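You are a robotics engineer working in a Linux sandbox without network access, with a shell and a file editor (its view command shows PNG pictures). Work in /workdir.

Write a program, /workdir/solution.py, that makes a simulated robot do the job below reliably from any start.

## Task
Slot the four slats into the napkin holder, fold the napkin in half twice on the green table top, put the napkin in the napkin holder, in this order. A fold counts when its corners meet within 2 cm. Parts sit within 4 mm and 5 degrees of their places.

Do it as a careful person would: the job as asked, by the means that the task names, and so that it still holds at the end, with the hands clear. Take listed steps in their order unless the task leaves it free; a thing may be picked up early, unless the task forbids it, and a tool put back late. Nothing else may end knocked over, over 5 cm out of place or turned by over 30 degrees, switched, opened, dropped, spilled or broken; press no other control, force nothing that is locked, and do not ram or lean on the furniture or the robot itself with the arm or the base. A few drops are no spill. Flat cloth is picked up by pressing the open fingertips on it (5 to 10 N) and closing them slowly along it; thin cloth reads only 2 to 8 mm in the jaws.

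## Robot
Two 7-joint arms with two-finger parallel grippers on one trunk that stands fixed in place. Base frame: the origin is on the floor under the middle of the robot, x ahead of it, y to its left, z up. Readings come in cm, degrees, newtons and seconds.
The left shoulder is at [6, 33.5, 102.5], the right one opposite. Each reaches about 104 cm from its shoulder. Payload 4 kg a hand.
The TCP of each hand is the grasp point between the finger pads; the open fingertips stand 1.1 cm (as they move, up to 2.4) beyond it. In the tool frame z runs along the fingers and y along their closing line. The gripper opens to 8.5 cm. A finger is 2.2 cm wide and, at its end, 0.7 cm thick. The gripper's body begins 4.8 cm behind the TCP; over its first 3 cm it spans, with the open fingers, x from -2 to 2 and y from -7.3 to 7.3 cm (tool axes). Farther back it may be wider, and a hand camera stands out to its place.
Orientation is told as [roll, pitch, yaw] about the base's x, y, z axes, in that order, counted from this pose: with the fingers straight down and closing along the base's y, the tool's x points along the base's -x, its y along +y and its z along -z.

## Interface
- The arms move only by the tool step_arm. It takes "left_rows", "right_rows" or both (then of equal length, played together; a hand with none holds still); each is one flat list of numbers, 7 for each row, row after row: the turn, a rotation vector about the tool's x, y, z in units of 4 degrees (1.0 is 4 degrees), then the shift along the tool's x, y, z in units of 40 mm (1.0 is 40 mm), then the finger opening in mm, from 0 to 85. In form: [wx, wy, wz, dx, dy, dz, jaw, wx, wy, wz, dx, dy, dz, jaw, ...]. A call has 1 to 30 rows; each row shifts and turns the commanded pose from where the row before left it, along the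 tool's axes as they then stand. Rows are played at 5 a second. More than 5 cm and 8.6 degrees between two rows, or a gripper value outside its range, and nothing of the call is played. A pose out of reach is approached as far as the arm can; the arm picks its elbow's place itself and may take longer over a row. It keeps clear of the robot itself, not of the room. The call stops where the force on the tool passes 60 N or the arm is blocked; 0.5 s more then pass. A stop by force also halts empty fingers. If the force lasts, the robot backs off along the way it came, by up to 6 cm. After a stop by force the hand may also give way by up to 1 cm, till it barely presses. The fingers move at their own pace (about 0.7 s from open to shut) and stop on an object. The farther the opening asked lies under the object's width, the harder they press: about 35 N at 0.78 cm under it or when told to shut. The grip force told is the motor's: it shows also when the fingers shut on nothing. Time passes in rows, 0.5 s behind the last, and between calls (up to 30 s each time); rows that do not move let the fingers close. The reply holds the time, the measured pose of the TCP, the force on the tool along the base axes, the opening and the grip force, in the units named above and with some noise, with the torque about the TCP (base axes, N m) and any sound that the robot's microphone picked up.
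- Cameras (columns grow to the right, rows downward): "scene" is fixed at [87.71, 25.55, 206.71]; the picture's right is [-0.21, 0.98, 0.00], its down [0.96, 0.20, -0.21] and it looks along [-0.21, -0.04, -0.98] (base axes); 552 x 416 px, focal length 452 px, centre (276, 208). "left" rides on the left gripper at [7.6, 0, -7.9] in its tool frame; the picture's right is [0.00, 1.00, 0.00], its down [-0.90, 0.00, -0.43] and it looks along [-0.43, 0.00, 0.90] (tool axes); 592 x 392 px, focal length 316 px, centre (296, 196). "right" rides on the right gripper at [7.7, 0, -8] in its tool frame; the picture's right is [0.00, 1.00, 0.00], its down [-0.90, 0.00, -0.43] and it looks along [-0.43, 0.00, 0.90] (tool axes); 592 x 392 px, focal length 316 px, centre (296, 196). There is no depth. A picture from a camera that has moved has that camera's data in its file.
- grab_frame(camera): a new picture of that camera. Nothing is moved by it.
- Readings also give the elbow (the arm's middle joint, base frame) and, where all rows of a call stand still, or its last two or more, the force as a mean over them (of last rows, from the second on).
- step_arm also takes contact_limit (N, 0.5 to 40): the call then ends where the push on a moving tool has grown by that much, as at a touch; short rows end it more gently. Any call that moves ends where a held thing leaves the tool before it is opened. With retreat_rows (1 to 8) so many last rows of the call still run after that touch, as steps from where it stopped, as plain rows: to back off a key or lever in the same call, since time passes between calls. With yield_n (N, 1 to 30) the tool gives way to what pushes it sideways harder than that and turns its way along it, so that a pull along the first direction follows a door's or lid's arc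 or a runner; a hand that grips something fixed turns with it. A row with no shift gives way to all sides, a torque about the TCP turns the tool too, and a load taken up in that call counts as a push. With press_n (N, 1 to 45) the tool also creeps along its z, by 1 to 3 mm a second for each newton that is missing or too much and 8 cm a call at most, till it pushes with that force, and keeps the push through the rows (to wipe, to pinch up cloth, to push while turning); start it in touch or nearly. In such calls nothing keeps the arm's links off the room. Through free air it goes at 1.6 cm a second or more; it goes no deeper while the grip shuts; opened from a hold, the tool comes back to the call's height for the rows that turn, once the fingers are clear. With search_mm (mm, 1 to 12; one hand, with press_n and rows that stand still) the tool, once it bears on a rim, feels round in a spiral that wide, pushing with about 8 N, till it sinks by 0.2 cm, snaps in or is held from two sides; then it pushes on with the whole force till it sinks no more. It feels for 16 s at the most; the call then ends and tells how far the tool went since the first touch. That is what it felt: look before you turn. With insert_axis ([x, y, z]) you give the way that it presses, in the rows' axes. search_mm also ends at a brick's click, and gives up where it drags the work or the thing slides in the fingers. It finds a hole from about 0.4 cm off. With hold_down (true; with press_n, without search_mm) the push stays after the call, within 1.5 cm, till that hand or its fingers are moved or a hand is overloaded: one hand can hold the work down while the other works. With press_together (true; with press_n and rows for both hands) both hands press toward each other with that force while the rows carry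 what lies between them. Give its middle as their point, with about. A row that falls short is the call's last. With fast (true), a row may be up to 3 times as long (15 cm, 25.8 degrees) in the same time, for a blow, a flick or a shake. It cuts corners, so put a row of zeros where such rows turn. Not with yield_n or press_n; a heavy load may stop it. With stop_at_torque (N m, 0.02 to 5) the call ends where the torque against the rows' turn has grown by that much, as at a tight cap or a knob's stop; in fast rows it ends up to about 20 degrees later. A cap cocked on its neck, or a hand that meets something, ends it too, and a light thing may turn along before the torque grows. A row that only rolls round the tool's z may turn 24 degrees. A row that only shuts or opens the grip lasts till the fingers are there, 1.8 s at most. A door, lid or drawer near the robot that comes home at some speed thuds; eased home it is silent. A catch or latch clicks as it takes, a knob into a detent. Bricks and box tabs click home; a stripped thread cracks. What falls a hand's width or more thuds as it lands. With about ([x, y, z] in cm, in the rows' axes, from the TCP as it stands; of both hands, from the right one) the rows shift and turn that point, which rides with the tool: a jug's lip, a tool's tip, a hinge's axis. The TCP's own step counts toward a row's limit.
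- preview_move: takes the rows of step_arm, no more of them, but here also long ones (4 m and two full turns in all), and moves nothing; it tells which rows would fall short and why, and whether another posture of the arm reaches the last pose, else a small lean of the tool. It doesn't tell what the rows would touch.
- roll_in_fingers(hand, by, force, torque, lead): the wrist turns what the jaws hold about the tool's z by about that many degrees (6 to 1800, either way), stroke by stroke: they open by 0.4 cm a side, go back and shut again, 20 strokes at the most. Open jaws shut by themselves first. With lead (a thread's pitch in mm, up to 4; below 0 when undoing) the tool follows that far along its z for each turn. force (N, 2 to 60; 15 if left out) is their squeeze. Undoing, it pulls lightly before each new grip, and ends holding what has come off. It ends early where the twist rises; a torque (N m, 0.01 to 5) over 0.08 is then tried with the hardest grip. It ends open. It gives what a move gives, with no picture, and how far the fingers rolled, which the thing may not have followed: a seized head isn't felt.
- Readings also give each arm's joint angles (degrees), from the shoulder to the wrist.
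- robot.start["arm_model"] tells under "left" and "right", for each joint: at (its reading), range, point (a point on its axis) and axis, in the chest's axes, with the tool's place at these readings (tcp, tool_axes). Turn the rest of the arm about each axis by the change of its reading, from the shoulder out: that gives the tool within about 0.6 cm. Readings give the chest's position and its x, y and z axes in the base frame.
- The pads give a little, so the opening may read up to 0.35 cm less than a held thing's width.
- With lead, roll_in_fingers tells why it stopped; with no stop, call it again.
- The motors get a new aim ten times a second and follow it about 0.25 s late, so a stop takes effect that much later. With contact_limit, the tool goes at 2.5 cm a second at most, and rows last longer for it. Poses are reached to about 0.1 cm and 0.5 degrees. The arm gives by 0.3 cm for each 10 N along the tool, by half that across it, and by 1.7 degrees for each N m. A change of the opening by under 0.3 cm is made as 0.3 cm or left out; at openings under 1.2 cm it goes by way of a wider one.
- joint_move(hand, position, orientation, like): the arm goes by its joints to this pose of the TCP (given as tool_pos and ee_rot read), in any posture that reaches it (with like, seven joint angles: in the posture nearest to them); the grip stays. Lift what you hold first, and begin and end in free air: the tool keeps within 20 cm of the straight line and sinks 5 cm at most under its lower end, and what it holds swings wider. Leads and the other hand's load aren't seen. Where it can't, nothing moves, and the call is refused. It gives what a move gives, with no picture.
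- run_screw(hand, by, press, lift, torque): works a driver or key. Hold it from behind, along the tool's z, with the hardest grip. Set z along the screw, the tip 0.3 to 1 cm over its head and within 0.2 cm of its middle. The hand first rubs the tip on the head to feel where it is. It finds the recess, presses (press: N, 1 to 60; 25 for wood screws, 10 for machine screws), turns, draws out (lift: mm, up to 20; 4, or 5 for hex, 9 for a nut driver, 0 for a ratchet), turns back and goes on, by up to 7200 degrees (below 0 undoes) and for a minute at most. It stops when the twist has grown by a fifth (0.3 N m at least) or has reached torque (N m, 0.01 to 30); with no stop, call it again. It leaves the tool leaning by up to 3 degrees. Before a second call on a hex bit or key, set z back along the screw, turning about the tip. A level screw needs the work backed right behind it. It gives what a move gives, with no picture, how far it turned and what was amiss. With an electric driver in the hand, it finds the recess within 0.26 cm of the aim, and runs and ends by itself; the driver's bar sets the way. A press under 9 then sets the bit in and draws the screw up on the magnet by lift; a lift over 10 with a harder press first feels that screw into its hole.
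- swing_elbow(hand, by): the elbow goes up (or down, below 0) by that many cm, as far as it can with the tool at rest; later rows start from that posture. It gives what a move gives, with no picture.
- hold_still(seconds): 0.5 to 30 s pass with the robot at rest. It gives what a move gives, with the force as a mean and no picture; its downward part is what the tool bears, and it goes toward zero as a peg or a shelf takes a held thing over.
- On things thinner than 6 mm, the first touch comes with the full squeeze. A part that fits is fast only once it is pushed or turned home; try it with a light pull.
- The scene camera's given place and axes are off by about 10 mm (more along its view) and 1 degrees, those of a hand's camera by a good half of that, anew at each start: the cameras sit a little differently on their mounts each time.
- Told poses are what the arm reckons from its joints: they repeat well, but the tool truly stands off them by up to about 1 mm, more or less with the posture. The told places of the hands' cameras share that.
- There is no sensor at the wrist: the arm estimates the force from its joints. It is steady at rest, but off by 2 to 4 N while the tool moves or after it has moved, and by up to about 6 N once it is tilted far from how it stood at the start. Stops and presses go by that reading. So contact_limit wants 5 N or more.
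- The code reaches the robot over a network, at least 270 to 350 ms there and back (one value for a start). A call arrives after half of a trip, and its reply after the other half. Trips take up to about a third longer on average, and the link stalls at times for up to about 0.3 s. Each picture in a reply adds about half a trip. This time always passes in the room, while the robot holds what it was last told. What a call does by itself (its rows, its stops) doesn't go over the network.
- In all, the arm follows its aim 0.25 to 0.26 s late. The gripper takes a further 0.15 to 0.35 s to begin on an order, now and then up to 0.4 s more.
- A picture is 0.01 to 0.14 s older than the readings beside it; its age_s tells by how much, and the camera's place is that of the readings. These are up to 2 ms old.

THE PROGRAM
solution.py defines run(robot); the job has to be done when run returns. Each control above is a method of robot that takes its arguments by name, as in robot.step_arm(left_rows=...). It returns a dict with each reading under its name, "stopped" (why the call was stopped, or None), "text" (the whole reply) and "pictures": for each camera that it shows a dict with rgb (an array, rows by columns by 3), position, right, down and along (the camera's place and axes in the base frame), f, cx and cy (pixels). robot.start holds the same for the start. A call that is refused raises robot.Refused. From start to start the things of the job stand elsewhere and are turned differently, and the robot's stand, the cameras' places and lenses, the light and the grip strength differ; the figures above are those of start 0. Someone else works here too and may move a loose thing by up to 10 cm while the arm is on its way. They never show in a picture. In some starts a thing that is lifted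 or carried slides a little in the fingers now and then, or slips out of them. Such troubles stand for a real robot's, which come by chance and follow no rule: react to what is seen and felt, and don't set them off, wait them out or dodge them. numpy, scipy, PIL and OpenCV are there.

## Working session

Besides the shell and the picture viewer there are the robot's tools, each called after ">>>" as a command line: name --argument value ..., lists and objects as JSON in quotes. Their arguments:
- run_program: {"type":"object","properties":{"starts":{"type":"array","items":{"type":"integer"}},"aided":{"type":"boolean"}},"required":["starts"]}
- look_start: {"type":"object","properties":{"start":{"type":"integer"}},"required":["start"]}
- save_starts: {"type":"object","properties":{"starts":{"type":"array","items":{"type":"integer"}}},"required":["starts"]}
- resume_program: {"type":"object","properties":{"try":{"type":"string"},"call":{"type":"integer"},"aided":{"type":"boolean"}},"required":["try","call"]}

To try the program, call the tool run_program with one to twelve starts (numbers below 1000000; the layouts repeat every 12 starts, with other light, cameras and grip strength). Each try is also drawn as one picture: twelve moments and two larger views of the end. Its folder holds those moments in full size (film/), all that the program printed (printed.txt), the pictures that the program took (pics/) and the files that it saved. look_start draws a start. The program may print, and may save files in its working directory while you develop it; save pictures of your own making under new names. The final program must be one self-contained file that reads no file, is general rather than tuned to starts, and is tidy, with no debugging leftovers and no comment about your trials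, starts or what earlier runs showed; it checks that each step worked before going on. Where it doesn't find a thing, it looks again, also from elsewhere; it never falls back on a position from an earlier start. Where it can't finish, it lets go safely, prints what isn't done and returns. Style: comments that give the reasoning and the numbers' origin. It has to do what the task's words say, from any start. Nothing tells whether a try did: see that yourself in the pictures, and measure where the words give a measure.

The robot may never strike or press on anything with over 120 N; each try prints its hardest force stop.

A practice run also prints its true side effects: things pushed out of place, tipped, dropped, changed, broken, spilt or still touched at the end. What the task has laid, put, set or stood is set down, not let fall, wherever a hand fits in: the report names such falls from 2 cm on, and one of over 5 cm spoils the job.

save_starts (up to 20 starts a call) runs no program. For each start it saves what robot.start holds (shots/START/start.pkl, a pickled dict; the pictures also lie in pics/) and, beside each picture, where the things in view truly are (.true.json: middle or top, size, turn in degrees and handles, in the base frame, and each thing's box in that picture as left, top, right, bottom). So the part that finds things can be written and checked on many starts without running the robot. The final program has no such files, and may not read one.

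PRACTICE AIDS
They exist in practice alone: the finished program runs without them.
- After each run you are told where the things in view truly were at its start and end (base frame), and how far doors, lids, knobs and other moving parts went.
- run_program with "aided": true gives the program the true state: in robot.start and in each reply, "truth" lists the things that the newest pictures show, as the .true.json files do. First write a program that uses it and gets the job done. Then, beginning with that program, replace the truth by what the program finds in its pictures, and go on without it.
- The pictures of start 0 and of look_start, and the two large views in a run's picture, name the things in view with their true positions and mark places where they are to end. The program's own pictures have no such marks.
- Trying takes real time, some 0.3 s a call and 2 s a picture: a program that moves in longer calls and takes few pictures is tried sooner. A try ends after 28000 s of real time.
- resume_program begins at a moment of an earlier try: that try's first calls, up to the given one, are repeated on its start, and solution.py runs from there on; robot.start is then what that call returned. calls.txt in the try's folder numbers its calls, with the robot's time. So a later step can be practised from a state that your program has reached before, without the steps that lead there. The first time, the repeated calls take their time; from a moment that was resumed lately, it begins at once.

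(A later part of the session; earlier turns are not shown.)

```bash
cd /workdir; cat src/a_head.py src/b_vision.py
```

```text
"""Slot four slats into the napkin holder, fold the napkin twice, lay it in the holder."""
import itertools
import math
import re
from typing import NamedTuple

import cv2
import numpy as np
from scipy.spatial.transform import Rotation

HANDS = ("left", "right")
OTHER = {"left": "right", "right": "left"}
SIDE = {"left": 1, "right": -1}
UP = np.array([0.0, 0.0, 1.0])


class Mishap(Exception):
    """A step did not work; the program looks again and goes on from what it sees."""


class GiveUp(Exception):
    """The job cannot be finished."""


# ---------------------------------------------------------------- geometry

def unit(azimuth):
    a = math.radians(azimuth)
    return np.array([math.cos(a), math.sin(a), 0.0])


def azimuth_of(v):
    return math.degrees(math.atan2(v[1], v[0]))


def wrap(angle, period=360.0):
    return (angle + period / 2) % period - period / 2


def apart(a, b):
    """Distance seen from above."""
    return np.linalg.norm((np.asarray(a) - b)[..., :2], axis=-1)


def turn_by(rotvec):
    return cv2.Rodrigues(np.radians(np.array(rotvec, float)))[0]


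def turn_z(angle):
    return turn_by([0.0, 0.0, angle])


def join_axes(heading, lean_x=0.0, lean_y=0.0):
    """Tool axes with x towards the heading and the fingers leaning from straight down towards (lean_x, lean_y)."""
    return turn_by([lean_y, -lean_x, 0.0]) @ turn_z(heading) @ np.diag([1.0, -1.0, -1.0])


def split_axes(axes):
    """The inverse of join_axes."""
    d = axes[:, 2]
    lean = d[:2] / max(np.hypot(*d[:2]), 1e-9) * math.degrees(math.acos(np.clip(-d[2], -1, 1)))
    return np.r_[azimuth_of((turn_by([lean[1], -lean[0], 0]).T @ axes)[:, 0]), lean]


def tip_reach(opening):
    """How far the fingertips stand beyond the TCP: they swing on 5.75 cm links, from 1.1 (open) to 2.4 (shut)."""
    return math.sqrt(5.75 ** 2 - (opening / 2 - 0.55) ** 2) - 3.3


def gripper_points(opening):
    """Points on the outside of fingers, body and camera, in the tool's frame, for judging clearance."""
    y, tip = opening / 2, tip_reach(opening)
    profile = [(1.1, y, tip), (1.1, y + 0.75, tip), (1.1, y + 0.75, tip - 1.2), (1.1, y + 1.35, tip - 1.9),
               (1.35, y + 1.35, tip - 3.3), (1.35, y + 3.1, tip - 4.7), (2.0, 7.0, -6.0), (3.8, 4.0, -7.8)]
    rim = np.vstack([np.linspace(a, b, 4) for a, b in zip(profile, profile[1:])])
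    camera = np.mgrid[6:9.1:1.5, -4.5:4.6:1.5, -6.5:-6].reshape(3, -1).T
    return np.vstack([rim * [x, side, 1] for x in (-1, 0, 1) for side in (-1, 1)] + [camera])


# ---------------------------------------------------------------- arms

class Arms:
    """Turns tool poses (place, axes[, opening in cm]) into rows, and tells which poses are in reach."""
    UPPER_ARM, FOREARM, HAND = 42.08, 31.43, 30.95  # lengths between the joints of the arm model

    def __init__(self, robot):
        self.robot = robot
        self.reading = robot.start
        chest = np.array(robot.start["chest position"], float)
        self.shoulder = {h: chest + [6.0, SIDE[h] * 33.5, 0.0] for h in HANDS}
        self.jaw = {h: float(np.clip(robot.start[h + "_width"], 0, 8.5)) for h in HANDS}

    def call(self, control, **arguments):
        try:
            self.reading = getattr(self.robot, control)(**arguments)
        except self.robot.Refused as reason:
            raise Mishap(f"the robot refused a move: {reason}") from None

    def pose(self, hand):
        turn = Rotation.from_euler("xyz", self.reading[hand + "_ee_rot"], degrees=True).as_matrix()
        return np.array(self.reading[hand + "_tool_pos"], float), turn @ np.diag([-1.0, 1.0, -1.0])

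    def width(self, hand):
        return self.reading[hand + "_width"]

    def holds(self, hand):
        """Whether the shut fingers have something rigid between them."""
        return self.jaw[hand] == 0 and self.width(hand) > 0.45

    def posture(self, hand, place, axes):
        """Shoulder-to-wrist distance, the three wrist angles and the arm's azimuth, with the elbow up."""
        d = axes[:, 2]
        span = place - self.HAND * d - self.shoulder[hand]
        stretch = np.linalg.norm(span)
        cosine = (stretch ** 2 + self.FOREARM ** 2 - self.UPPER_ARM ** 2) / (2 * stretch * self.FOREARM)
        slope = math.asin(span[2] / stretch) - math.acos(max(-1.0, min(1.0, cosine)))
        azimuth = azimuth_of(span)
        forearm = unit(azimuth) * math.cos(slope) + UP * math.sin(slope)
        under = unit(azimuth) * math.sin(slope) - UP * math.cos(slope)
        bend = math.degrees(math.acos(max(-1.0, min(1.0, forearm @ d))))
        twist = math.degrees(math.atan2(unit(azimuth + 90) @ d, under @ d))
        roll = math.degrees(math.atan2(forearm @ axes[:, 1], forearm @ axes[:, 0]))
        return stretch, bend, twist, roll, azimuth

    def margin(self, hand, place, axes, *_):
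        """Room left to the nearest limit, roughly in cm; a nearly straight wrist counts as one, as it is singular."""
        stretch, bend, twist, roll, _ = self.posture(hand, place, axes)
        return min(73.4 - stretch, stretch - 26, (116 - bend) / 3, (bend - 18) / 3, (135 - abs(twist)) / 8,
                   (170 - abs(roll)) / 5)

    def angles(self, hand, place, axes):
        """Heading and lean, the heading unwound so that the last joint stays within its range on the way."""
        angles = split_axes(axes)
        *_, roll, azimuth = self.posture(hand, place, axes)
        angles[0] = azimuth + roll + wrap(angles[0] - azimuth - roll)
        return angles

    def between(self, hand, start, goal, share):
        a, b = self.angles(hand, *start[:2]), self.angles(hand, *goal[:2])
        return start[0] + (goal[0] - start[0]) * share, join_axes(*(a + (b - a) * share))

    def rows(self, ways, step):
        """Rows of at most `step` cm and 8 degrees that take the hands through their poses together."""
        state = {h: (*self.pose(h), self.jaw[h]) for h in ways}
        rows = {h: [] for h in ways}
        for k in range(max(map(len, ways.values()))):
            goals = {h: (*way[min(k, len(way) - 1)], state[h][2])[:3] for h, way in ways.items()}
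            count = 1
            for h, goal in goals.items():
                change = self.angles(h, *goal[:2]) - self.angles(h, *state[h][:2])
                count = max(count, math.ceil(np.linalg.norm(goal[0] - state[h][0]) / step - 0.02),
                            math.ceil((abs(change[0]) + np.hypot(*change[1:])) / 8 - 0.02))
            for h, goal in goals.items():
                poses = [self.between(h, state[h], goal, i / count) for i in range(count + 1)]
                for (place, axes), (next_place, next_axes) in zip(poses, poses[1:]):
                    turn = Rotation.from_matrix(axes.T @ next_axes).as_rotvec(degrees=True)
                    rows[h].append([*turn / 4, *(next_place - place) @ axes / 4, goal[2] * 10])
            state = goals
        return rows

    def play(self, rows, **options):
        """Returns whether all rows were played to their end."""
        first = 0
        while first < len(next(iter(rows.values()))):
            part = {h: r[first:first + 30] for h, r in rows.items()}
            flat = {h + "_rows": [float(x) for row in r for x in row] for h, r in part.items()}
            self.call("step_arm", **flat, **options)
            self.jaw.update({h: r[-1][6] / 10 for h, r in part.items()})
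            lost = re.search(r"row (\d+).*left the tool", self.reading["text"])
            if lost and all(r[int(lost[1]) - 1][6] > 0 for r in part.values()):
                first += int(lost[1])  # open fingers that only rested on the cloth have lost nothing
                continue
            if lost:
                self.settle(1.0)  # the fingers are still closing on nothing
            if self.reading["stopped"] or "out of reach" in self.reading["text"]:
                return False
            first += 30
        return True

    def follow(self, ways, step=4.0, **options):
        if min(self.margin(h, *pose) for h, way in ways.items() for pose in way) < -2:
            raise Mishap("a pose lies out of reach")
        return self.play(self.rows(ways, step), **options)

    def move(self, hand, *way, step=4.0, **options):
        return self.follow({hand: way}, step, **options)

    def grip(self, hands, *openings, **options):
        return self.play({h: [[0.0] * 6 + [w * 10] for w in openings] for h in hands}, **options)

    def settle(self, seconds=0.5):
        self.call("hold_still", seconds=seconds)

    def reset_posture(self, hand):
        """Rows let the elbow drift, and can even take the wrist through its straight position. In free air, this puts
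        the arm back into the posture that `margin` reckons with."""
        _, bend, _, roll, azimuth = self.posture(hand, *self.pose(hand))
        joints = self.reading[hand + "_joint angles"]
        if joints[5] < 0:
            self.call("joint_move", hand=hand, position=self.reading[hand + "_tool_pos"],
                      orientation=self.reading[hand + "_ee_rot"], like=[-azimuth, 25.0, 0.0, 90.0, 0.0, bend, -roll])
        elif abs(joints[4]) > 20:
            self.call("swing_elbow", hand=hand, by=15)


# ---------------------------------------------------------------- pictures

# The hand cameras' told place and axes (right, down, along) in the tool's frame.
CAMERA_PLACE = np.array([7.65, 0.0, -7.94])
CAMERA_AXES = np.array([[0, -0.9026, -0.4306], [1, 0, 0], [0, -0.4306, 0.9026]])
CUBE = np.array(list(itertools.product((-1.0, 1.0), repeat=3)))


def grow(mask, by):
    """Widens a mask by so many cells, or narrows it if `by` is negative."""
    disc = cv2.getStructuringElement(cv2.MORPH_ELLIPSE, (2 * abs(by) + 1,) * 2)
    return (cv2.dilate if by > 0 else cv2.erode)(mask.astype(np.uint8), disc) > 0


def patches(mask, least):
    """The connected patches of at least so many cells, the largest first."""
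    count, labels, stats, _ = cv2.connectedComponentsWithStats(mask.astype(np.uint8), connectivity=4)
    return [labels == i for i in sorted(range(1, count), key=lambda i: -stats[i, 4]) if stats[i, 4] >= least]


def rectangle(points):
    """Middle, sides and turn (within 45 degrees) of the smallest rectangle round the points, seen from above."""
    middle, sides, turn = cv2.minAreaRect(points[:, :2].astype(np.float32))
    if round((turn - wrap(turn, 90)) / 90) % 2:
        sides = sides[::-1]
    return np.r_[middle, points[0, 2]], np.array(sides), wrap(turn, 90)


class Camera:
    """What has been learnt of one camera: how it truly sits on its mount, and how it renders the table's green."""

    def __init__(self, off_cm, off_degrees):
        self.fix = np.zeros(6)
        self.spread = np.repeat([off_cm, off_degrees], 3)
        self.green = None


class View:
    """One picture, with its pixels sorted by colour."""

    def __init__(self, camera, picture):
        self.camera = camera
        self.told = (np.array(picture["position"], float),
                     np.array([picture["right"], picture["down"], picture["along"]], float).T)
        self.f, self.centre = picture["f"], np.array([picture["cx"], picture["cy"]]) - 0.5
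        self.rgb = np.asarray(picture["rgb"], np.float32)
        self.size = np.array(self.rgb.shape[1::-1])
        # log(R/G) and log(G/B), counted from those of the table, are free of shading and of the camera's cast.
        smooth = cv2.GaussianBlur(self.rgb, (0, 0), 0.7) + 4
        tint, bright = np.log(smooth[..., :2] / smooth[..., 1:]), smooth.max(2)
        if camera.green is None:
            lit = tint[(bright > 60) & (tint[..., 1] > 0.08)]
            greenness = lit[:, 1] - 3 * lit[:, 0]
            camera.green = np.median(lit[greenness > np.percentile(greenness, 90)], axis=0)
            for _ in range(3):
                camera.green = np.median(lit[np.linalg.norm(lit - camera.green, axis=1) < 0.07], axis=0)
        # The limits lie midway between the table (0, 0), wood (0.35, 0.15), slats (0.8, -0.1) and blue (-0.2, -0.6).
        a, b = np.moveaxis(tint - camera.green, 2, 0)
        self.red = (a - 0.45 * b > 0.45) & (bright > 25)
        pale = (bright > 232) & (a + b > 0.1) & (b > -0.01)  # wood so bright that its red is clipped
        self.wood = (pale | (a > 0.16) & (b > 0.7 * a - 0.24)) & ~self.red & (bright > 45)
        self.green = (np.abs(a) < 0.11) & (b > -0.09 + 0.7 * np.maximum(a, 0)) & ~pale & (bright > 35)
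        self.blue = (b < -0.38) & (a < 0.05) & (bright > 35)
        self.dark = (bright < 62) & ~self.red & ~self.green
        # The napkin's white has the tint of the robot's grey, but even in shadow 0.6 of the table's brightness.
        table = np.median(bright[self.green]) if self.green.any() else 255
        self.lit = bright > 0.6 * table
        self.cloth = (b < -0.11) & (a < 0.2) & self.lit | self.blue & (b < -0.45)

    def pose(self, fix=None):
        fix = self.camera.fix if fix is None else fix
        place, axes = self.told
        return place + axes @ fix[:3], axes @ turn_by(fix[3:])

    def tool(self):
        """The pose of the tool that carried the camera."""
        axes = self.told[1] @ CAMERA_AXES.T
        return self.told[0] - axes @ CAMERA_PLACE, axes

    def project(self, points, fix=None):
        place, axes = self.pose(fix)
        local = (points - place) @ axes
        return self.centre + self.f * local[..., :2] / np.maximum(local[..., 2:], 0.5)

    def on_level(self, pixels, z):
        """Where the rays of these pixels meet the height z."""
        place, axes = self.pose()
        pixels = np.asarray(pixels, float)
        rays = np.concatenate([(pixels - self.centre) / self.f, np.ones(pixels.shape[:-1] + (1,))], -1) @ axes.T
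        return place + rays * (z - place[2]) / np.minimum(rays[..., 2:], -0.05)

    def at(self, mask, pixels, outside=False):
        cell = np.rint(pixels).astype(int)
        inside = ((cell >= 0) & (cell < self.size)).all(-1)
        cell = np.clip(cell, 0, self.size - 1)
        return np.where(inside, mask[cell[..., 1], cell[..., 0]], outside)

    def shows(self, mask, points, outside=False):
        return self.at(mask, self.project(points), outside)

    def span(self, z):
        """Pixels to a cm at that height, straight under the camera."""
        return self.f / (self.pose()[0][2] - z)

    def without_specks(self, mask, z):
        """Leaves out what is under 0.5 cm wide."""
        radius = int(0.25 * self.span(z))
        return grow(grow(mask, -radius), radius)

    def cover(self, things):
        """The pixels that these things take up."""
        mask = np.zeros(self.rgb.shape[:2], np.uint8)
        for thing in things:
            for middle, half in thing.boxes:
                corners = np.clip(self.project(thing.world(middle + CUBE * half)), -4000, 4000)
                cv2.fillConvexPoly(mask, cv2.convexHull(np.rint(corners * 8).astype(np.int32)), 1, shift=3)
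        return mask > 0

    def table_top(self):
        """The pixels of the table and of what lies on it: the hull of the large green patches."""
< truncated lines 326-428 >
...rs(Thing):
    """The straight edges of the two pads at full opening, in the tool's frame, short of their rounded corners.
    They move with the camera, so the arm's own errors don't enter and they weigh much more than the holder."""
    weight, shading = 2.0, 0

    @staticmethod
    def colours(view):
        return ~view.green & ~view.wood & ~view.red, view.green

    def edges(self, eye):
        for side in (1, -1):
            yield from np.array([([-1.02, 4.25, -1.2], [-1.02, 4.25, 0.4], [-1, -1, 0]),
                                 ([-0.55, 4.25, 0.91], [0.55, 4.25, 0.91], [0, -1, 1]),
                                 ([1.1, 4.94, 0.1], [1.1, 4.94, 0.55], [1, 1, 0]),
                                 ([1.0, 4.45, 0.79], [1.0, 4.8, 0.79], [1, 0, 1])]) * [1, side, 1]


class Rim(Thing):
    """The table's edge that faces the robot: x runs into the table, y along the edge."""
    weight, shading = 0.05, 0

    @staticmethod
    def colours(view):
        return view.green, view.wood

    def edges(self, eye):
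        yield np.array([[0, -40.0, 0], [0, 40, 0], [-1, 0, 0]])


def find_edges(view, thing, reach, hidden=None):
    """Looks along each normal of the outline, up to `reach` pixels, for the change from the thing's colour to the
    background's. Returns the points that have one, their normals, where it lies, and how many points were in view."""
    points, pixels, normals = thing.outline(view)
    if hidden is not None:
        clear = ~view.at(hidden, pixels - 3 * normals) & ~view.at(hidden, pixels + 3 * normals)
        points, pixels, normals = points[clear], pixels[clear], normals[clear]
    steps = np.arange(-reach - 3, reach + 3.5)
    inside, outside = (view.at(m, pixels[:, None] + steps[:, None] * normals[:, None]) for m in thing.colours(view))
    crossing = inside[:, 1:-5] & inside[:, 2:-4] & outside[:, 5:-1] & outside[:, 6:]
    found = crossing.any(1)
    offset = steps[3:-3][np.where(crossing, np.abs(steps[3:-3]), np.inf).argmin(1)][found]
    pixels, normals = pixels[found], normals[found]
    # To a fraction of a pixel: add up how much of the inner colour the blurred pixels hold. For coloured things only
    # the hue counts, as their side faces and shadows change the brightness right at the edge.
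    for _ in range(3 if found.any() else 0):
        line = pixels[:, None] + (offset[:, None] + np.arange(-3.5, 3.6, 0.5))[..., None] * normals[:, None]
        colour = cv2.remap(view.rgb, line.astype(np.float32), None, cv2.INTER_LINEAR, borderMode=cv2.BORDER_REPLICATE)
        inner, outer = colour[:, :3].mean(1), colour[:, -3:].mean(1)
        grey = (inner + outer) / (np.linalg.norm(inner + outer, axis=1, keepdims=True) + 1e-6)
        axis = inner - outer - thing.shading * grey * ((inner - outer) * grey).sum(1, keepdims=True)
        share = ((colour - outer[:, None]) * axis[:, None]).sum(2) / (((inner - outer) * axis).sum(1)[:, None] + 1e-6)
        offset = offset + np.clip(0.5 * share[:, 3:-3].sum(1) - 2.25, -1.5, 1.5)
    return points[found], normals, (pixels * normals).sum(1) + offset, len(points)


def fit(thing, views, freedom, reaches=(12, 8, 5, 3, 2, 2), cameras=(), known=(), hidden=None):
    """Moves the thing till its silhouette lies on the edges seen (robust least squares). `freedom` is how far off it
    may be, in cm and degrees along and about its own axes. The mounts of `cameras` are fitted along with it, helped
    by `known`, pairs of a view and a thing whose place is certain. `hidden` gives for each view pixels to leave out."""
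    spread = np.concatenate([freedom] + [camera.spread for camera in cameras])
    free = np.flatnonzero(spread)
    x = np.concatenate([np.zeros(6)] + [camera.fix for camera in cameras])
    sights = [(view, None) for view in views] + list(known)

    def misfit(x):
        moved, fixes = thing.moved(x), dict(zip(cameras, x[6:].reshape(-1, 6)))
        return [(view.project((other or moved).world(points), fixes.get(view.camera)) * normals).sum(1) - edge
                for (view, other), (points, normals, edge, _) in zip(sights, matches)]

    for reach in reaches:
        matches = [find_edges(view, other or thing.moved(x), reach, hidden and hidden[view]) for view, other in sights]
        trust = np.concatenate([np.full(len(m[0]), (other or thing).weight) for m, (_, other) in zip(matches, sights)])
        for _ in range(2):
            error = np.concatenate(misfit(x))
            slope = np.array([np.concatenate(misfit(x + 0.01 * np.eye(len(x))[i])) - error for i in free]).T / 0.01
            weight = trust / (1 + (error / (0.3 * reach)) ** 2)
            x[free] -= np.linalg.solve(slope.T @ (slope * weight[:, None]) + np.diag(spread[free] ** -2.0),
                                       slope.T @ (weight * error) + x[free] / spread[free] ** 2)
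        for camera, fix in zip(cameras, x[6:].reshape(-1, 6)):
            camera.fix = fix.copy()
    fitted = thing.moved(x)
    fitted.found = np.array([(np.abs(error) < 1.5).sum() for error in misfit(x)])
    fitted.support = fitted.found / np.maximum([m[3] for m in matches], 20)
    return fitted


def rough_mount(views):
    """A first guess at a hand camera's mount. An error of 1 cm in it sets the fingers off by 30 pixels, which is more
    than a fit can catch, so all shifts on a grid are tried for how much of the fingers' outline falls on an edge."""
    shifts, score = np.mgrid[-2:2.1:0.2, -2:2.1:0.2, -3.6:3.7:0.4].reshape(3, -1).T, 0
    for view in views:
        fingers = OpenFingers(*view.tool())
        (points, _, normals), (inside, outside) = fingers.outline(view), fingers.colours(view)
        pixels = view.project(fingers.world(points) - shifts[:, None] @ view.told[1].T, np.zeros(6))
        score += (view.at(inside, pixels - 5 * normals) & view.at(outside, pixels + 5 * normals)).sum(1)
    return np.r_[shifts[np.argmax(score)], 0, 0, 0]


def still_there(thing, view, hidden):
    """A rough check, to 8 pixels: seated slats lean by up to 2 mm in their slots, which is 5 pixels close up."""
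    points, _, _, count = find_edges(view, thing, 8, hidden)
    return len(points) > 0.6 * max(count, 20)


def find_holder(view, level, level_doubt=0.0, last=None):
    """The holder, as the square of wood on the table, or None. `level` is the height of its base's top, if doubtful
    to be corrected from its size in the picture; its sides keep the numbers that they had in `last`."""
    eye, span = view.pose()[0], view.span(level)
    # Gaps of up to 1.6 cm are closed, and what is under 5 cm wide, like a slat that touches it, is cut off.
    gap, spur = int(0.8 * span), int(2.5 * span)
    wood = grow(grow(grow((view.wood | view.red) & view.table_top(), gap), -gap - spur), spur)
    for patch in patches(wood, 200 * span ** 2):
        middle, sides, turn = rectangle(view.on_level(np.argwhere(patch)[:, ::-1], level))
        if level_doubt:
            middle = eye + (middle - eye) * np.clip(24.3 / sides.mean(), 0.7, 1.4)
        if last:
            turn += 90 * round((azimuth_of(last.axes[:, 0]) - turn) / 90)
        holder = fit(Holder(middle, turn_z(turn), last and last.boxes), [view], [2, 2, level_doubt, 0, 0, 5],
                     (20, 12, 8, 5, 3, 2, 2))
        if holder.support[0] > 0.5:
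            return holder
    return None


def filled_share(slat, views):
    """How much of the slat's body falls on red, or where the fingers or the picture's border hide it. A wrinkle of the
    napkin may hide it too, but is less likely to, and counts for less."""
    return np.mean([view.shows(np.where(view.red | view.dark, 1, 0.6 * view.cloth), slat.world(Slat.body), 1)
                    for view in views])


def longest_bar(cells):
    """Middle and direction of the straight bar that holds most of the cells, or None; by lines through random pairs."""
    best = 100, None, None
    for a, b in np.random.default_rng(0).choice(cells, (600, 2)) if len(cells) > 200 else []:
        if np.linalg.norm(a - b) > 9:
            along = (b - a) / np.linalg.norm(b - a)
            where = (cells - a) @ along
            near = ((cells - a) ** 2).sum(1) - where ** 2 < 0.7 ** 2
            count = np.minimum(np.unique(np.floor(where[near]), return_counts=True)[1], 12).sum()
            best = max(best, (count, a, along), key=lambda entry: entry[0])
    _, middle, along = best
    if middle is None:
        return None
    for _ in range(4):
        bar = ((cells - middle) ** 2).sum(1) - ((cells - middle) @ along) ** 2 < 2.3 ** 2
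        middle = cells[bar].mean(0)
        along = np.linalg.eigh(np.cov(cells[bar].T))[1][:, 2]
    return middle + along * np.percentile((cells[bar] - middle) @ along, [1, 99]).mean(), along, bar


JUMPS = np.array([np.eye(6)[i] * by * sign for sign in (1, -1)
                  for i, by in ((0, 2), (0, 4), (0, 6), (1, 1.2), (2, 1.2), (3, 25), (3, 50), (4, 7))])


def best_slat(starts, views, level, others):
    """The slat whose outline fits the pictures best, or None. Slats that touch merge into one patch of red, in which a
    fit can get stuck, so it is tried again after jumps along and about the slat for as long as that does better."""
    hidden = {view: view.cover(others) for view in views}

    def fitted(start, free=1):
        start.place[2] += max(0.0, level - start.lowest())
        return fit(start, views, [1.5, 1, 1, 15 * free, 2 + 3 * free, 5], (14, 9, 5, 3, 2)[1 - free:], hidden=hidden)

    def merit(slat):
        """Up to 1 each for the outline, which has about 115 points, and for the body."""
        possible = slat.lowest() > level - 0.6 and all(
            (other.distance(slat.world(Slat.body)) < 0).mean() < 0.1 for other in others)
        return slat.found.mean() / 115 + filled_share(slat, views) if possible else 0.0

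    slat = max(map(fitted, starts), key=merit)
    while slat.support.mean() < 0.85:
        better = max((fitted(slat.moved(jump)) for jump in JUMPS), key=merit)
        if merit(better) < merit(slat) + 0.02:
            break
        slat = better
    # The roll is what the pictures tell least well. A slat seldom rests a few degrees off its edge or its face, and
    # never far off them with nothing to lean on.
    roll = wrap(math.degrees(math.atan2(*slat.axes[2, 1:])), 90)
    propped = all((grow(view.cover([slat]), 4) & (view.without_specks(view.wood, level) | hidden[view])).any()
                  for view in views)
    if abs(roll) < 16 or not propped:
        jumps = [(-roll, 0)] if abs(roll) < 16 else itertools.product((-roll, 90 - roll), (0, 0.8, -0.8))
        square = max((fitted(slat.moved([0, 0, aside, turn, 0, 0]), 0) for turn, aside in jumps), key=merit)
        if not propped or merit(square) > merit(slat) - 0.4:
            slat = square
    return slat if merit(slat) > 1.1 and slat.support.mean() > 0.3 and filled_share(slat, views) > 0.75 else None


def find_slats(views, spot, level, seated):
    """The loose slats round a spot, however they lie. Space is carved down to what is red in all views, and slats are
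    the straight bars in it."""
    cells = spot * [1, 1, 0] + np.mgrid[-17:17:0.4, -17:17:0.4, level + 0.4:level + 10:0.4].reshape(3, -1).T
    for view in views:
        cells = cells[view.shows(view.red | view.dark, cells, True)]
    cells = cells[np.sum([view.shows(view.red, cells) for view in views], axis=0) >= len(views) - 1]
    for slat in seated:
        cells = cells[slat.distance(cells) > 0.8]
    slats = []
    for _ in range(7):
        bar = longest_bar(cells)
        if not bar:
            break
        middle, along, members = bar
        aside = unit(azimuth_of(along) + 90)
        upright = Slat(middle, np.c_[along, aside, np.cross(along, aside)])
        starts = [upright.moved([0, 0, 0, roll, 0, 0]) for roll in np.arange(0, 180, 22.5)]
        slat = best_slat(starts, views, level, slats + seated)
        slats += [slat] if slat else []
        cells = cells[slat.distance(cells) > 1.0 if slat else ~members]
    # A slat is fitted better once it is known which of the edges round it are its neighbours'. And the images of
    # different slats can add up to a ghost above or between them, which is then left with no outline of its own.
    for _ in range(2 * len(slats) * (len(slats) > 1)):
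        slat = slats.pop(0)
        slat = best_slat([slat], views, level, slats + seated)
        slats += [slat] if slat else []
    return [slat for slat in slats if apart(slat.place, spot) < 13]  # the others are cut off by the pictures' borders


class Outline:
    """The napkin as it lies, in the rim's frame. Its corners run near left, near right, far right, far left."""

    def __init__(self, points):
        self.middle, self.sides, self.turn = rectangle(points)
        self.corners = np.array([points[np.argmax(points @ unit(self.turn + a))] for a in (135, -135, -45, 45)])
        self.fullness = cv2.contourArea(points[:, :2].astype(np.float32)) / self.sides.prod()


def cloth_points(view, rim, height=0.0):
    """The border of the napkin's pixels, cast on the table, or None if there are none."""
    span, blue = view.span(rim.place[2]), grow(grow(view.blue, -1), 1)
    # No part of the check lies more than 2.5 cm from a blue square.
    near_blue = cv2.distanceTransform((~blue).astype(np.uint8), cv2.DIST_L2, 5) < 2.8 * span
    mask = grow(grow(grow(view.cloth, 1), -3), 2) & near_blue
    patch = max(patches(mask, 12 * span ** 2), key=lambda p: (p & blue).sum(), default=None)
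    if patch is None:
        return None
    border = max(cv2.findContours(patch.astype(np.uint8), cv2.RETR_EXTERNAL, cv2.CHAIN_APPROX_NONE)[0], key=len)[:, 0]
    return rim.local(view.on_level(border, rim.place[2] + height)) * [1, 1, 0]


def cloth_corner(view, rim, expected, outward):
    """The corner of the cloth on the table that points `outward` (signs along x and y), within 4 cm of where it is
    expected, or None. Close under the hand the cloth is too dim for its tint to tell, so all counts as cloth that is
    not table, lit wood or the shut fingers."""
    fingers = Thing(*view.tool(), [([0, 0, 0], [1.3, 1.5, 2.5]), ([0, 0, -3.6], [1.5, 4, 2])])
    x, y = np.mgrid[-4:4:0.1, -4:4:0.1]
    cells = expected * [1, 1, 0] + np.dstack([x, y, 0.1 + 0 * x])
    cloth = view.shows(~view.green & ~(view.wood & view.lit) & ~view.cover([fingers]), rim.world(cells))
    found = patches(grow(grow(cloth & (cells[..., 0] > 0.7), -3), 5) & cloth, 150)
    if not found:
        return None
    # Where two layers lie a little apart, the two directions find one corner each.
    cells = cells[found[0]]
    corner = np.mean([cells[np.argmax(cells[:, :2] @ (outward * w))] for w in np.array([(1, 0.45), (0.45, 1)])], axis=0)
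    # Where the picture's border or a finger cuts the cloth off, there is no true corner.
    clear = view.shows(~view.cover([fingers]), rim.world(corner + np.r_[outward * 0.3, 0]))
    return corner * [1, 1, 0] if clear and np.abs(corner - expected)[:2].max() < 3.6 else None
```

```bash
cd /workdir; sed -n 108,232p src/b_vision.py; cat src/c_bench.py
```

```text
        radius = int(0.25 * self.span(z))
        return grow(grow(mask, -radius), radius)

    def cover(self, things):
        """The pixels that these things take up."""
        mask = np.zeros(self.rgb.shape[:2], np.uint8)
        for thing in things:
            for middle, half in thing.boxes:
                corners = np.clip(self.project(thing.world(middle + CUBE * half)), -4000, 4000)
                cv2.fillConvexPoly(mask, cv2.convexHull(np.rint(corners * 8).astype(np.int32)), 1, shift=3)
        return mask > 0

    def table_top(self):
        """The pixels of the table and of what lies on it: the hull of the large green patches."""
        green = patches(grow(self.green, -2), 1200)
        mask = np.zeros(self.rgb.shape[:2], np.uint8)
        if green:
            cv2.fillConvexPoly(mask, cv2.convexHull(np.argwhere(np.any(green, axis=0))[:, ::-1].astype(np.int32)), 1)
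        return mask > 0


class Thing:
    """A rigid thing made of boxes, each a (middle, half sizes) in the thing's own frame."""
    boxes = ()

    def __init__(self, place, axes, boxes=None):
        self.place, self.axes = np.array(place, float), axes
        self.boxes = self.boxes if boxes is None else np.array(boxes, float)
        # Set by fit, for each view: how many points of the outline were found, and their share of those in view.
        self.found = self.support = None

    def world(self, points):
        return self.place + np.asarray(points) @ self.axes.T

    def local(self, points):
        return (points - self.place) @ self.axes

    def moved(self, change):
        return type(self)(self.world(change[:3]), self.axes @ turn_by(change[3:6]), self.boxes)

    def distance(self, points):
        excess = np.abs(self.local(points)[..., None, :] - self.boxes[:, 0]) - self.boxes[:, 1]
        return (np.linalg.norm(np.maximum(excess, 0), axis=-1) + np.minimum(excess.max(-1), 0)).min(-1)

    def edges(self, eye):
        """(start, end, outward) of each edge between a face that the eye sees and one that it doesn't."""
        for middle, half in self.boxes:
            facing = np.array([eye - middle < -half, eye - middle > half])
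            for (k, i, j), si, sj in itertools.product(((0, 1, 2), (1, 2, 0), (2, 0, 1)), (0, 1), (0, 1)):
                if facing[si, i] != facing[sj, j]:
                    out = np.zeros(3)
                    out[[i, j]] = 2 * si - 1, 2 * sj - 1
                    along = np.eye(3)[k] * (half[k] - 0.2)  # corners are blurred
                    yield middle + out * half - along, middle + out * half + along, out

    def outline(self, view):
        """Points of the silhouette, their pixels and the outward normals there."""
        rows = []
        for start, end, out in self.edges(self.local(view.pose()[0])):
            length = np.linalg.norm(end - start)
            points = np.linspace(start, end, max(4, int(length / 0.4)))
            rows.append([points, points + 0.05 * (end - start) / length, points + 0.05 * out])
        points = np.concatenate(rows, axis=1)
        pixels, along, outward = view.project(self.world(points))
        normals = (along - pixels)[:, ::-1] * [1, -1]
        normals /= np.linalg.norm(normals, axis=1, keepdims=True) + 1e-9
        normals *= np.sign(((outward - pixels) * normals).sum(1))[:, None]
        keep = ((pixels > 5) & (pixels < view.size - 6)).all(1)
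        if len(self.boxes) > 1:
            keep &= ~view.at(view.cover([self]), pixels + 2.5 * normals)
        return points[0, keep], pixels[keep], normals[keep]


class Slat(Thing):
    """Axes: along its length, through its faces, across its width. Sizes as measured in calibrated pictures."""
    boxes = np.array([([0, 0, 0], [9.65, 0.45, 2.0])])
    body = np.mgrid[-9.4:9.5:0.94, -0.25:0.3:0.5, -1.8:1.9:0.9].reshape(3, -1).T
    weight, shading = 0.2, 1

    @staticmethod
    def colours(view):
        return view.red, ~view.red & ~view.dark

    def flipped(self, along, across):
        """The same slat with its axes named the other way round (signs of 1 or -1)."""
        return Slat(self.place, self.axes * [along, along * across, across])

    def lowest(self):
        return self.world(CUBE * self.boxes[0, 1])[:, 2].min()


class Holder(Thing):
    """Its origin is the middle of the base's top. Sizes as measured in calibrated pictures: a base of 24 x 24 x 1 cm,
    and posts 3.2 cm high, each a core with two outer cheeks and an inner pillar, between which the slots lie."""
    POST = 3.2
    SLOT_LINE, SLOT_END = 10.45, 9.75
    boxes = np.array([([0, 0, -0.5], [12, 12, 0.5])] + [
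        ([sx * x, sy * y, 1.6], [a, b, 1.6]) for sx, sy in CUBE[::2, :2]
        for x, y, a, b in ((10.78, 10.78, 1.03, 1.03), (11.46, 9.4, 0.35, 0.35), (9.4, 11.46, 0.35, 0.35),
                           (9.45, 9.45, 0.4, 0.4))])
    weight, shading = 0.05, 1

    @staticmethod
    def colours(view):
        return view.wood | view.red, ~view.wood & ~view.red & ~view.dark

    def slot(self, k):
        """A slat seated in side k."""
        return Slat(self.world(unit(90 * k) * self.SLOT_LINE + 2.0 * UP), self.axes @ turn_z(90 * k + 90))

    def filled(self, sides):
        """The holder with slats in these sides."""
        slats = [(self.local(self.slot(k).place), np.abs(turn_z(90 * k + 90) @ Slat.boxes[0, 1])) for k in sides]
        return Holder(self.place, self.axes, [*Holder.boxes, *slats])


class OpenFingers(Thing):
    """The straight edges of the two pads at full opening, in the tool's frame, short of their rounded corners.
    They move with the camera, so the arm's own errors don't enter and they weigh much more than the holder."""
    weight, shading = 2.0, 0

    @staticmethod
    def colours(view):
        return ~view.green & ~view.wood & ~view.red, view.green


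# ---------------------------------------------------------------- the workplace

class Bench:
    """The robot at the table: moving about, looking, and what is known of table and holder."""

    def __init__(self, robot):
        self.robot, self.arms = robot, Arms(robot)
        # The mounts' errors as the robot's description gives them.
        self.cameras = {"scene": Camera(1.2, 1.0), "left": Camera(0.5, 0.6), "right": Camera(0.5, 0.6)}
        self.table = self.holder = None
        self.seated = []  # the holder's sides that have their slat
        self.cloth = None  # points of the table that the napkin covered at the start

    @property
    def level(self):
        """The height of the table top, 1 cm under the holder's floor."""
        return self.holder.place[2] - 1.0

    def go(self, ways, step=4.0):
        """A move through free air."""
        if not self.arms.follow(ways, step):
            raise Mishap("a move was cut short")

    def rest(self, *hands):
        """Before the shoulder and outward: clear of the table, the other arm and the scene camera's view."""
        arms = self.arms
        for hand in hands:
            place = arms.shoulder[hand] + [33, 22 * SIDE[hand], -3]
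            if np.linalg.norm(arms.pose(hand)[0] - place) > 3:
                arms.move(hand, (place, join_axes(50 * SIDE[hand]), 0 if arms.holds(hand) else 8.5))
                arms.reset_posture(hand)
            if np.linalg.norm(arms.pose(hand)[0] - place) > 3:
                self.go({hand: [(place, join_axes(50 * SIDE[hand]))]})

    def rise(self, hands, by, opening=None):
        """Lifts the hands, drawing each towards its shoulder as far as the arm needs for that."""
        arms, ways = self.arms, {}
        for hand in hands:
            place, axes = arms.pose(hand)
            inward = unit(azimuth_of(arms.shoulder[hand] - place))
            goals = [place + UP * by + inward * d for d in range(8)]
            goal = next((p for p in goals if arms.margin(hand, p, axes) > 0), goals[0])
            ways[hand] = [(goal, axes, arms.jaw[hand] if opening is None else opening)]
        arms.play(arms.rows(ways, 2.0))

    def let_go(self):
        """The last resort: shut hands go straight down till they touch, and open there. Low hands then come up."""
        arms = self.arms
        shut = {hand: arms.pose(hand) for hand in HANDS if arms.jaw[hand] == 0}
        if shut:
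            ways = {hand: [(np.r_[place[:2], self.level + 3.2], axes)] for hand, (place, axes) in shut.items()}
            arms.play(arms.rows(ways, 1.0), contact_limit=8)
            arms.grip(shut, *[max(map(arms.width, shut)) + 1.5] * 4)
        low = [hand for hand in HANDS if self.table and arms.pose(hand)[0][2] < self.level + 11]
        if low:
            self.rise(low, 10)

    def look(self, camera):
        if camera != "scene":
            self.arms.settle()
        return View(self.cameras[camera], self.robot.grab_frame(camera=camera)["pictures"][camera])

    def look_at(self, hand, target, distance, slant=(0, 0), heading=None):
        """A picture of the target, with the line of sight leaning by `slant`, or as near to that as the arm reaches."""
        arms = self.arms
        outward = azimuth_of(target - arms.shoulder[hand])
        now = arms.angles(hand, *arms.pose(hand))[0]
        best = math.inf, None
        for extra, turn in itertools.product(range(-20, 61, 4), outward + np.arange(-150, 151, 15)):
            turn = turn if heading is None else heading
            sight = join_axes(turn, *(slant + unit(outward)[:2] * extra))
            axes = np.c_[sight[:, 1], -sight[:, 0], sight[:, 2]] @ CAMERA_AXES.T
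            place = target - sight[:, 2] * distance - axes @ CAMERA_PLACE
            # With the fingers near upright, the wrist stays well bent on the way from one view to the next.
            cost = abs(extra) + 0.5 * np.hypot(*split_axes(axes)[1:]) + 0.02 * abs(turn - now)
            if cost < best[0] and arms.margin(hand, place, axes) > 1.5 and place[2] > self.level + 13:
                best = cost, (place, axes, 8.5)
        if best[1]:
            self.rest(OTHER[hand])
            self.go({hand: [best[1]]})
            return self.look(hand)
        raise Mishap("a place cannot be looked at")

    def nearer_hand(self, target):
        return min(HANDS, key=lambda h: apart(target, self.arms.shoulder[h]))

    def sweep(self):
        """Pictures of the whole table, for as long as they are asked for: the scene camera's with both arms out of its
        way, then the hand cameras'. From 48 cm one takes in 60 x 90 cm."""
        self.rest(*HANDS)
        yield self.look("scene")
        for aside in (0, 30, -30):
            target = self.table.world([20 - self.table.boxes[0, 1, 0], aside, 0])
            yield self.look_at(self.nearer_hand(target), target, 48)

    def search_holder(self):
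        """The scene camera first, then the hand cameras from high up along the table."""
        self.rest(*HANDS)
        # Before anything is measured, the holder is taken to be at desk height, and its size tells the rest.
        level, doubt = (self.holder.place[2], 0.0) if self.table else (75.0, 4.0)
        for hand, ahead, aside in ((None, 0, 0), ("right", 65, 25), ("left", 65, -10), ("left", 65, 20)):
            if hand:
                self.go({hand: [(self.arms.shoulder[hand] + [ahead - 25, aside, 12], join_axes(0, 40), 8.5)]})
            holder = find_holder(self.look(hand or "scene"), level, doubt, self.holder)
            self.rest(*HANDS)
            if holder:
                self.holder = holder
                return
        raise GiveUp("the napkin holder is not to be seen")

    def calibrate(self):
        """Finds the holder, the table's height and the three cameras' true mounts in one fit. Each hand sees the
        holder with four turns of the wrist, which tells a fault of the mount from one in the holder's place."""
        for _ in range(4):
            self.search_holder()
            views = []
            for hand in ("right", "left"):
                outward = azimuth_of(self.holder.place - self.arms.shoulder[hand])
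                for turn, distance in ((-130, 40), (-50, 33), (30, 42), (110, 33)):
                    views.append(self.look_at(hand, self.holder.place, distance, heading=outward + turn * SIDE[hand]))
                    self.holder = find_holder(views[-1], self.holder.place[2], 2.0, self.holder) or self.holder
            for hand, own in (("right", views[:4]), ("left", views[4:])):
                self.cameras[hand].fix = rough_mount(own)
            self.cameras["scene"].fix = np.zeros(6)
            holder = fit(self.holder, views, [2, 2, 2, 0, 0, 3], (30, 22, 14, 10, 6, 4, 3, 2, 2),
                         [self.cameras[h] for h in HANDS], [(view, OpenFingers(*view.tool())) for view in views])
            self.rest(*HANDS)
            scene = self.look("scene")
            seen = fit(holder, [scene], np.zeros(6), (40, 30, 20, 12, 8, 5, 3, 2), [self.cameras["scene"]])
            # The arms' own errors set a view off by up to 2 pixels; more than 4 mean that the holder was moved.
            singly = [fit(holder, [view], [0.2, 0.2, 0.2, 0, 0, 0.3], (4, 3, 2)) for view in views]
            if min(h.support[0] for h in singly + [seen]) > 0.6:
                self.holder = holder
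                top = np.argwhere(grow(scene.table_top(), 2))[:, ::-1]
                middle, sides, turn = rectangle(scene.on_level(top, self.level))
                self.table = Thing(middle, turn_z(turn), [([0, 0, -1.5], [*sides / 2, 1.5])])
                cells = self.table_cells(0.0, pitch=1.0)
                self.cloth = cells[scene.shows(grow(grow(scene.blue, 6), -4), cells)]
                return
        raise GiveUp("the pictures of the holder do not agree")

    def table_cells(self, height, border=0.0, pitch=0.5):
        """A grid over the table, at that height above it."""
        a, b = self.table.boxes[0, 1, :2] + border
        x, y = np.mgrid[-a:a:pitch, -b:b:pitch]
        return self.table.world(np.dstack([x, y, np.full(x.shape, height)]))

    def inside_rim(self, points):
        """How far the points lie from the table's nearest edge."""
        return (self.table.boxes[0, 1, :2] - np.abs(self.table.local(points)[..., :2])).min(-1)

    def taken_places(self):
        """Points of all that is wooden or red on the table; its own wooden edge shows up to 2.5 cm inside the rim."""
        cells, scene = self.table_cells(1.0), self.look("scene")
        taken = scene.shows(grow(grow(scene.wood | scene.red, -1), 1), cells) & (self.inside_rim(cells) > 2.5)
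        return np.vstack([cells[taken], self.holder.world(np.mgrid[-12:13:2, -12:13:2, 0:1].reshape(3, -1).T)])

    def inspect_holder(self, hand=None):
        """Measures the holder from above and tells which of its sides have a slat seated. Returns the view."""
        for _ in range(3):
            view = self.look_at(hand or self.nearer_hand(self.holder.place), self.holder.place, 36)
            holder = fit(self.holder, [view], [1, 1, 0, 0, 0, 3])
            if holder.support[0] < 0.6:
                holder = find_holder(view, self.holder.place[2], last=self.holder)
            if not holder:
                self.search_holder()
                continue
            moved = apart(holder.place, self.holder.place)
            # Seen from the holder's middle, a slat that stands 0.4 cm high shows 1 pixel further out.
            slats = [fit(holder.slot(k), [view], [0.05, 0.03, 0.03, 0, 0, 0], (3, 2)) for k in range(4)]
            self.seated = [k for k in range(4) if slats[k].support[0] > 0.38 and filled_share(slats[k], [view]) > 0.75]
            self.holder = fit(holder.filled(self.seated), [view], [0.3, 0.3, 0, 0, 0, 1], (4, 3, 2))
            if moved < 4:
                return view
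        raise Mishap("the holder could not be measured")
```

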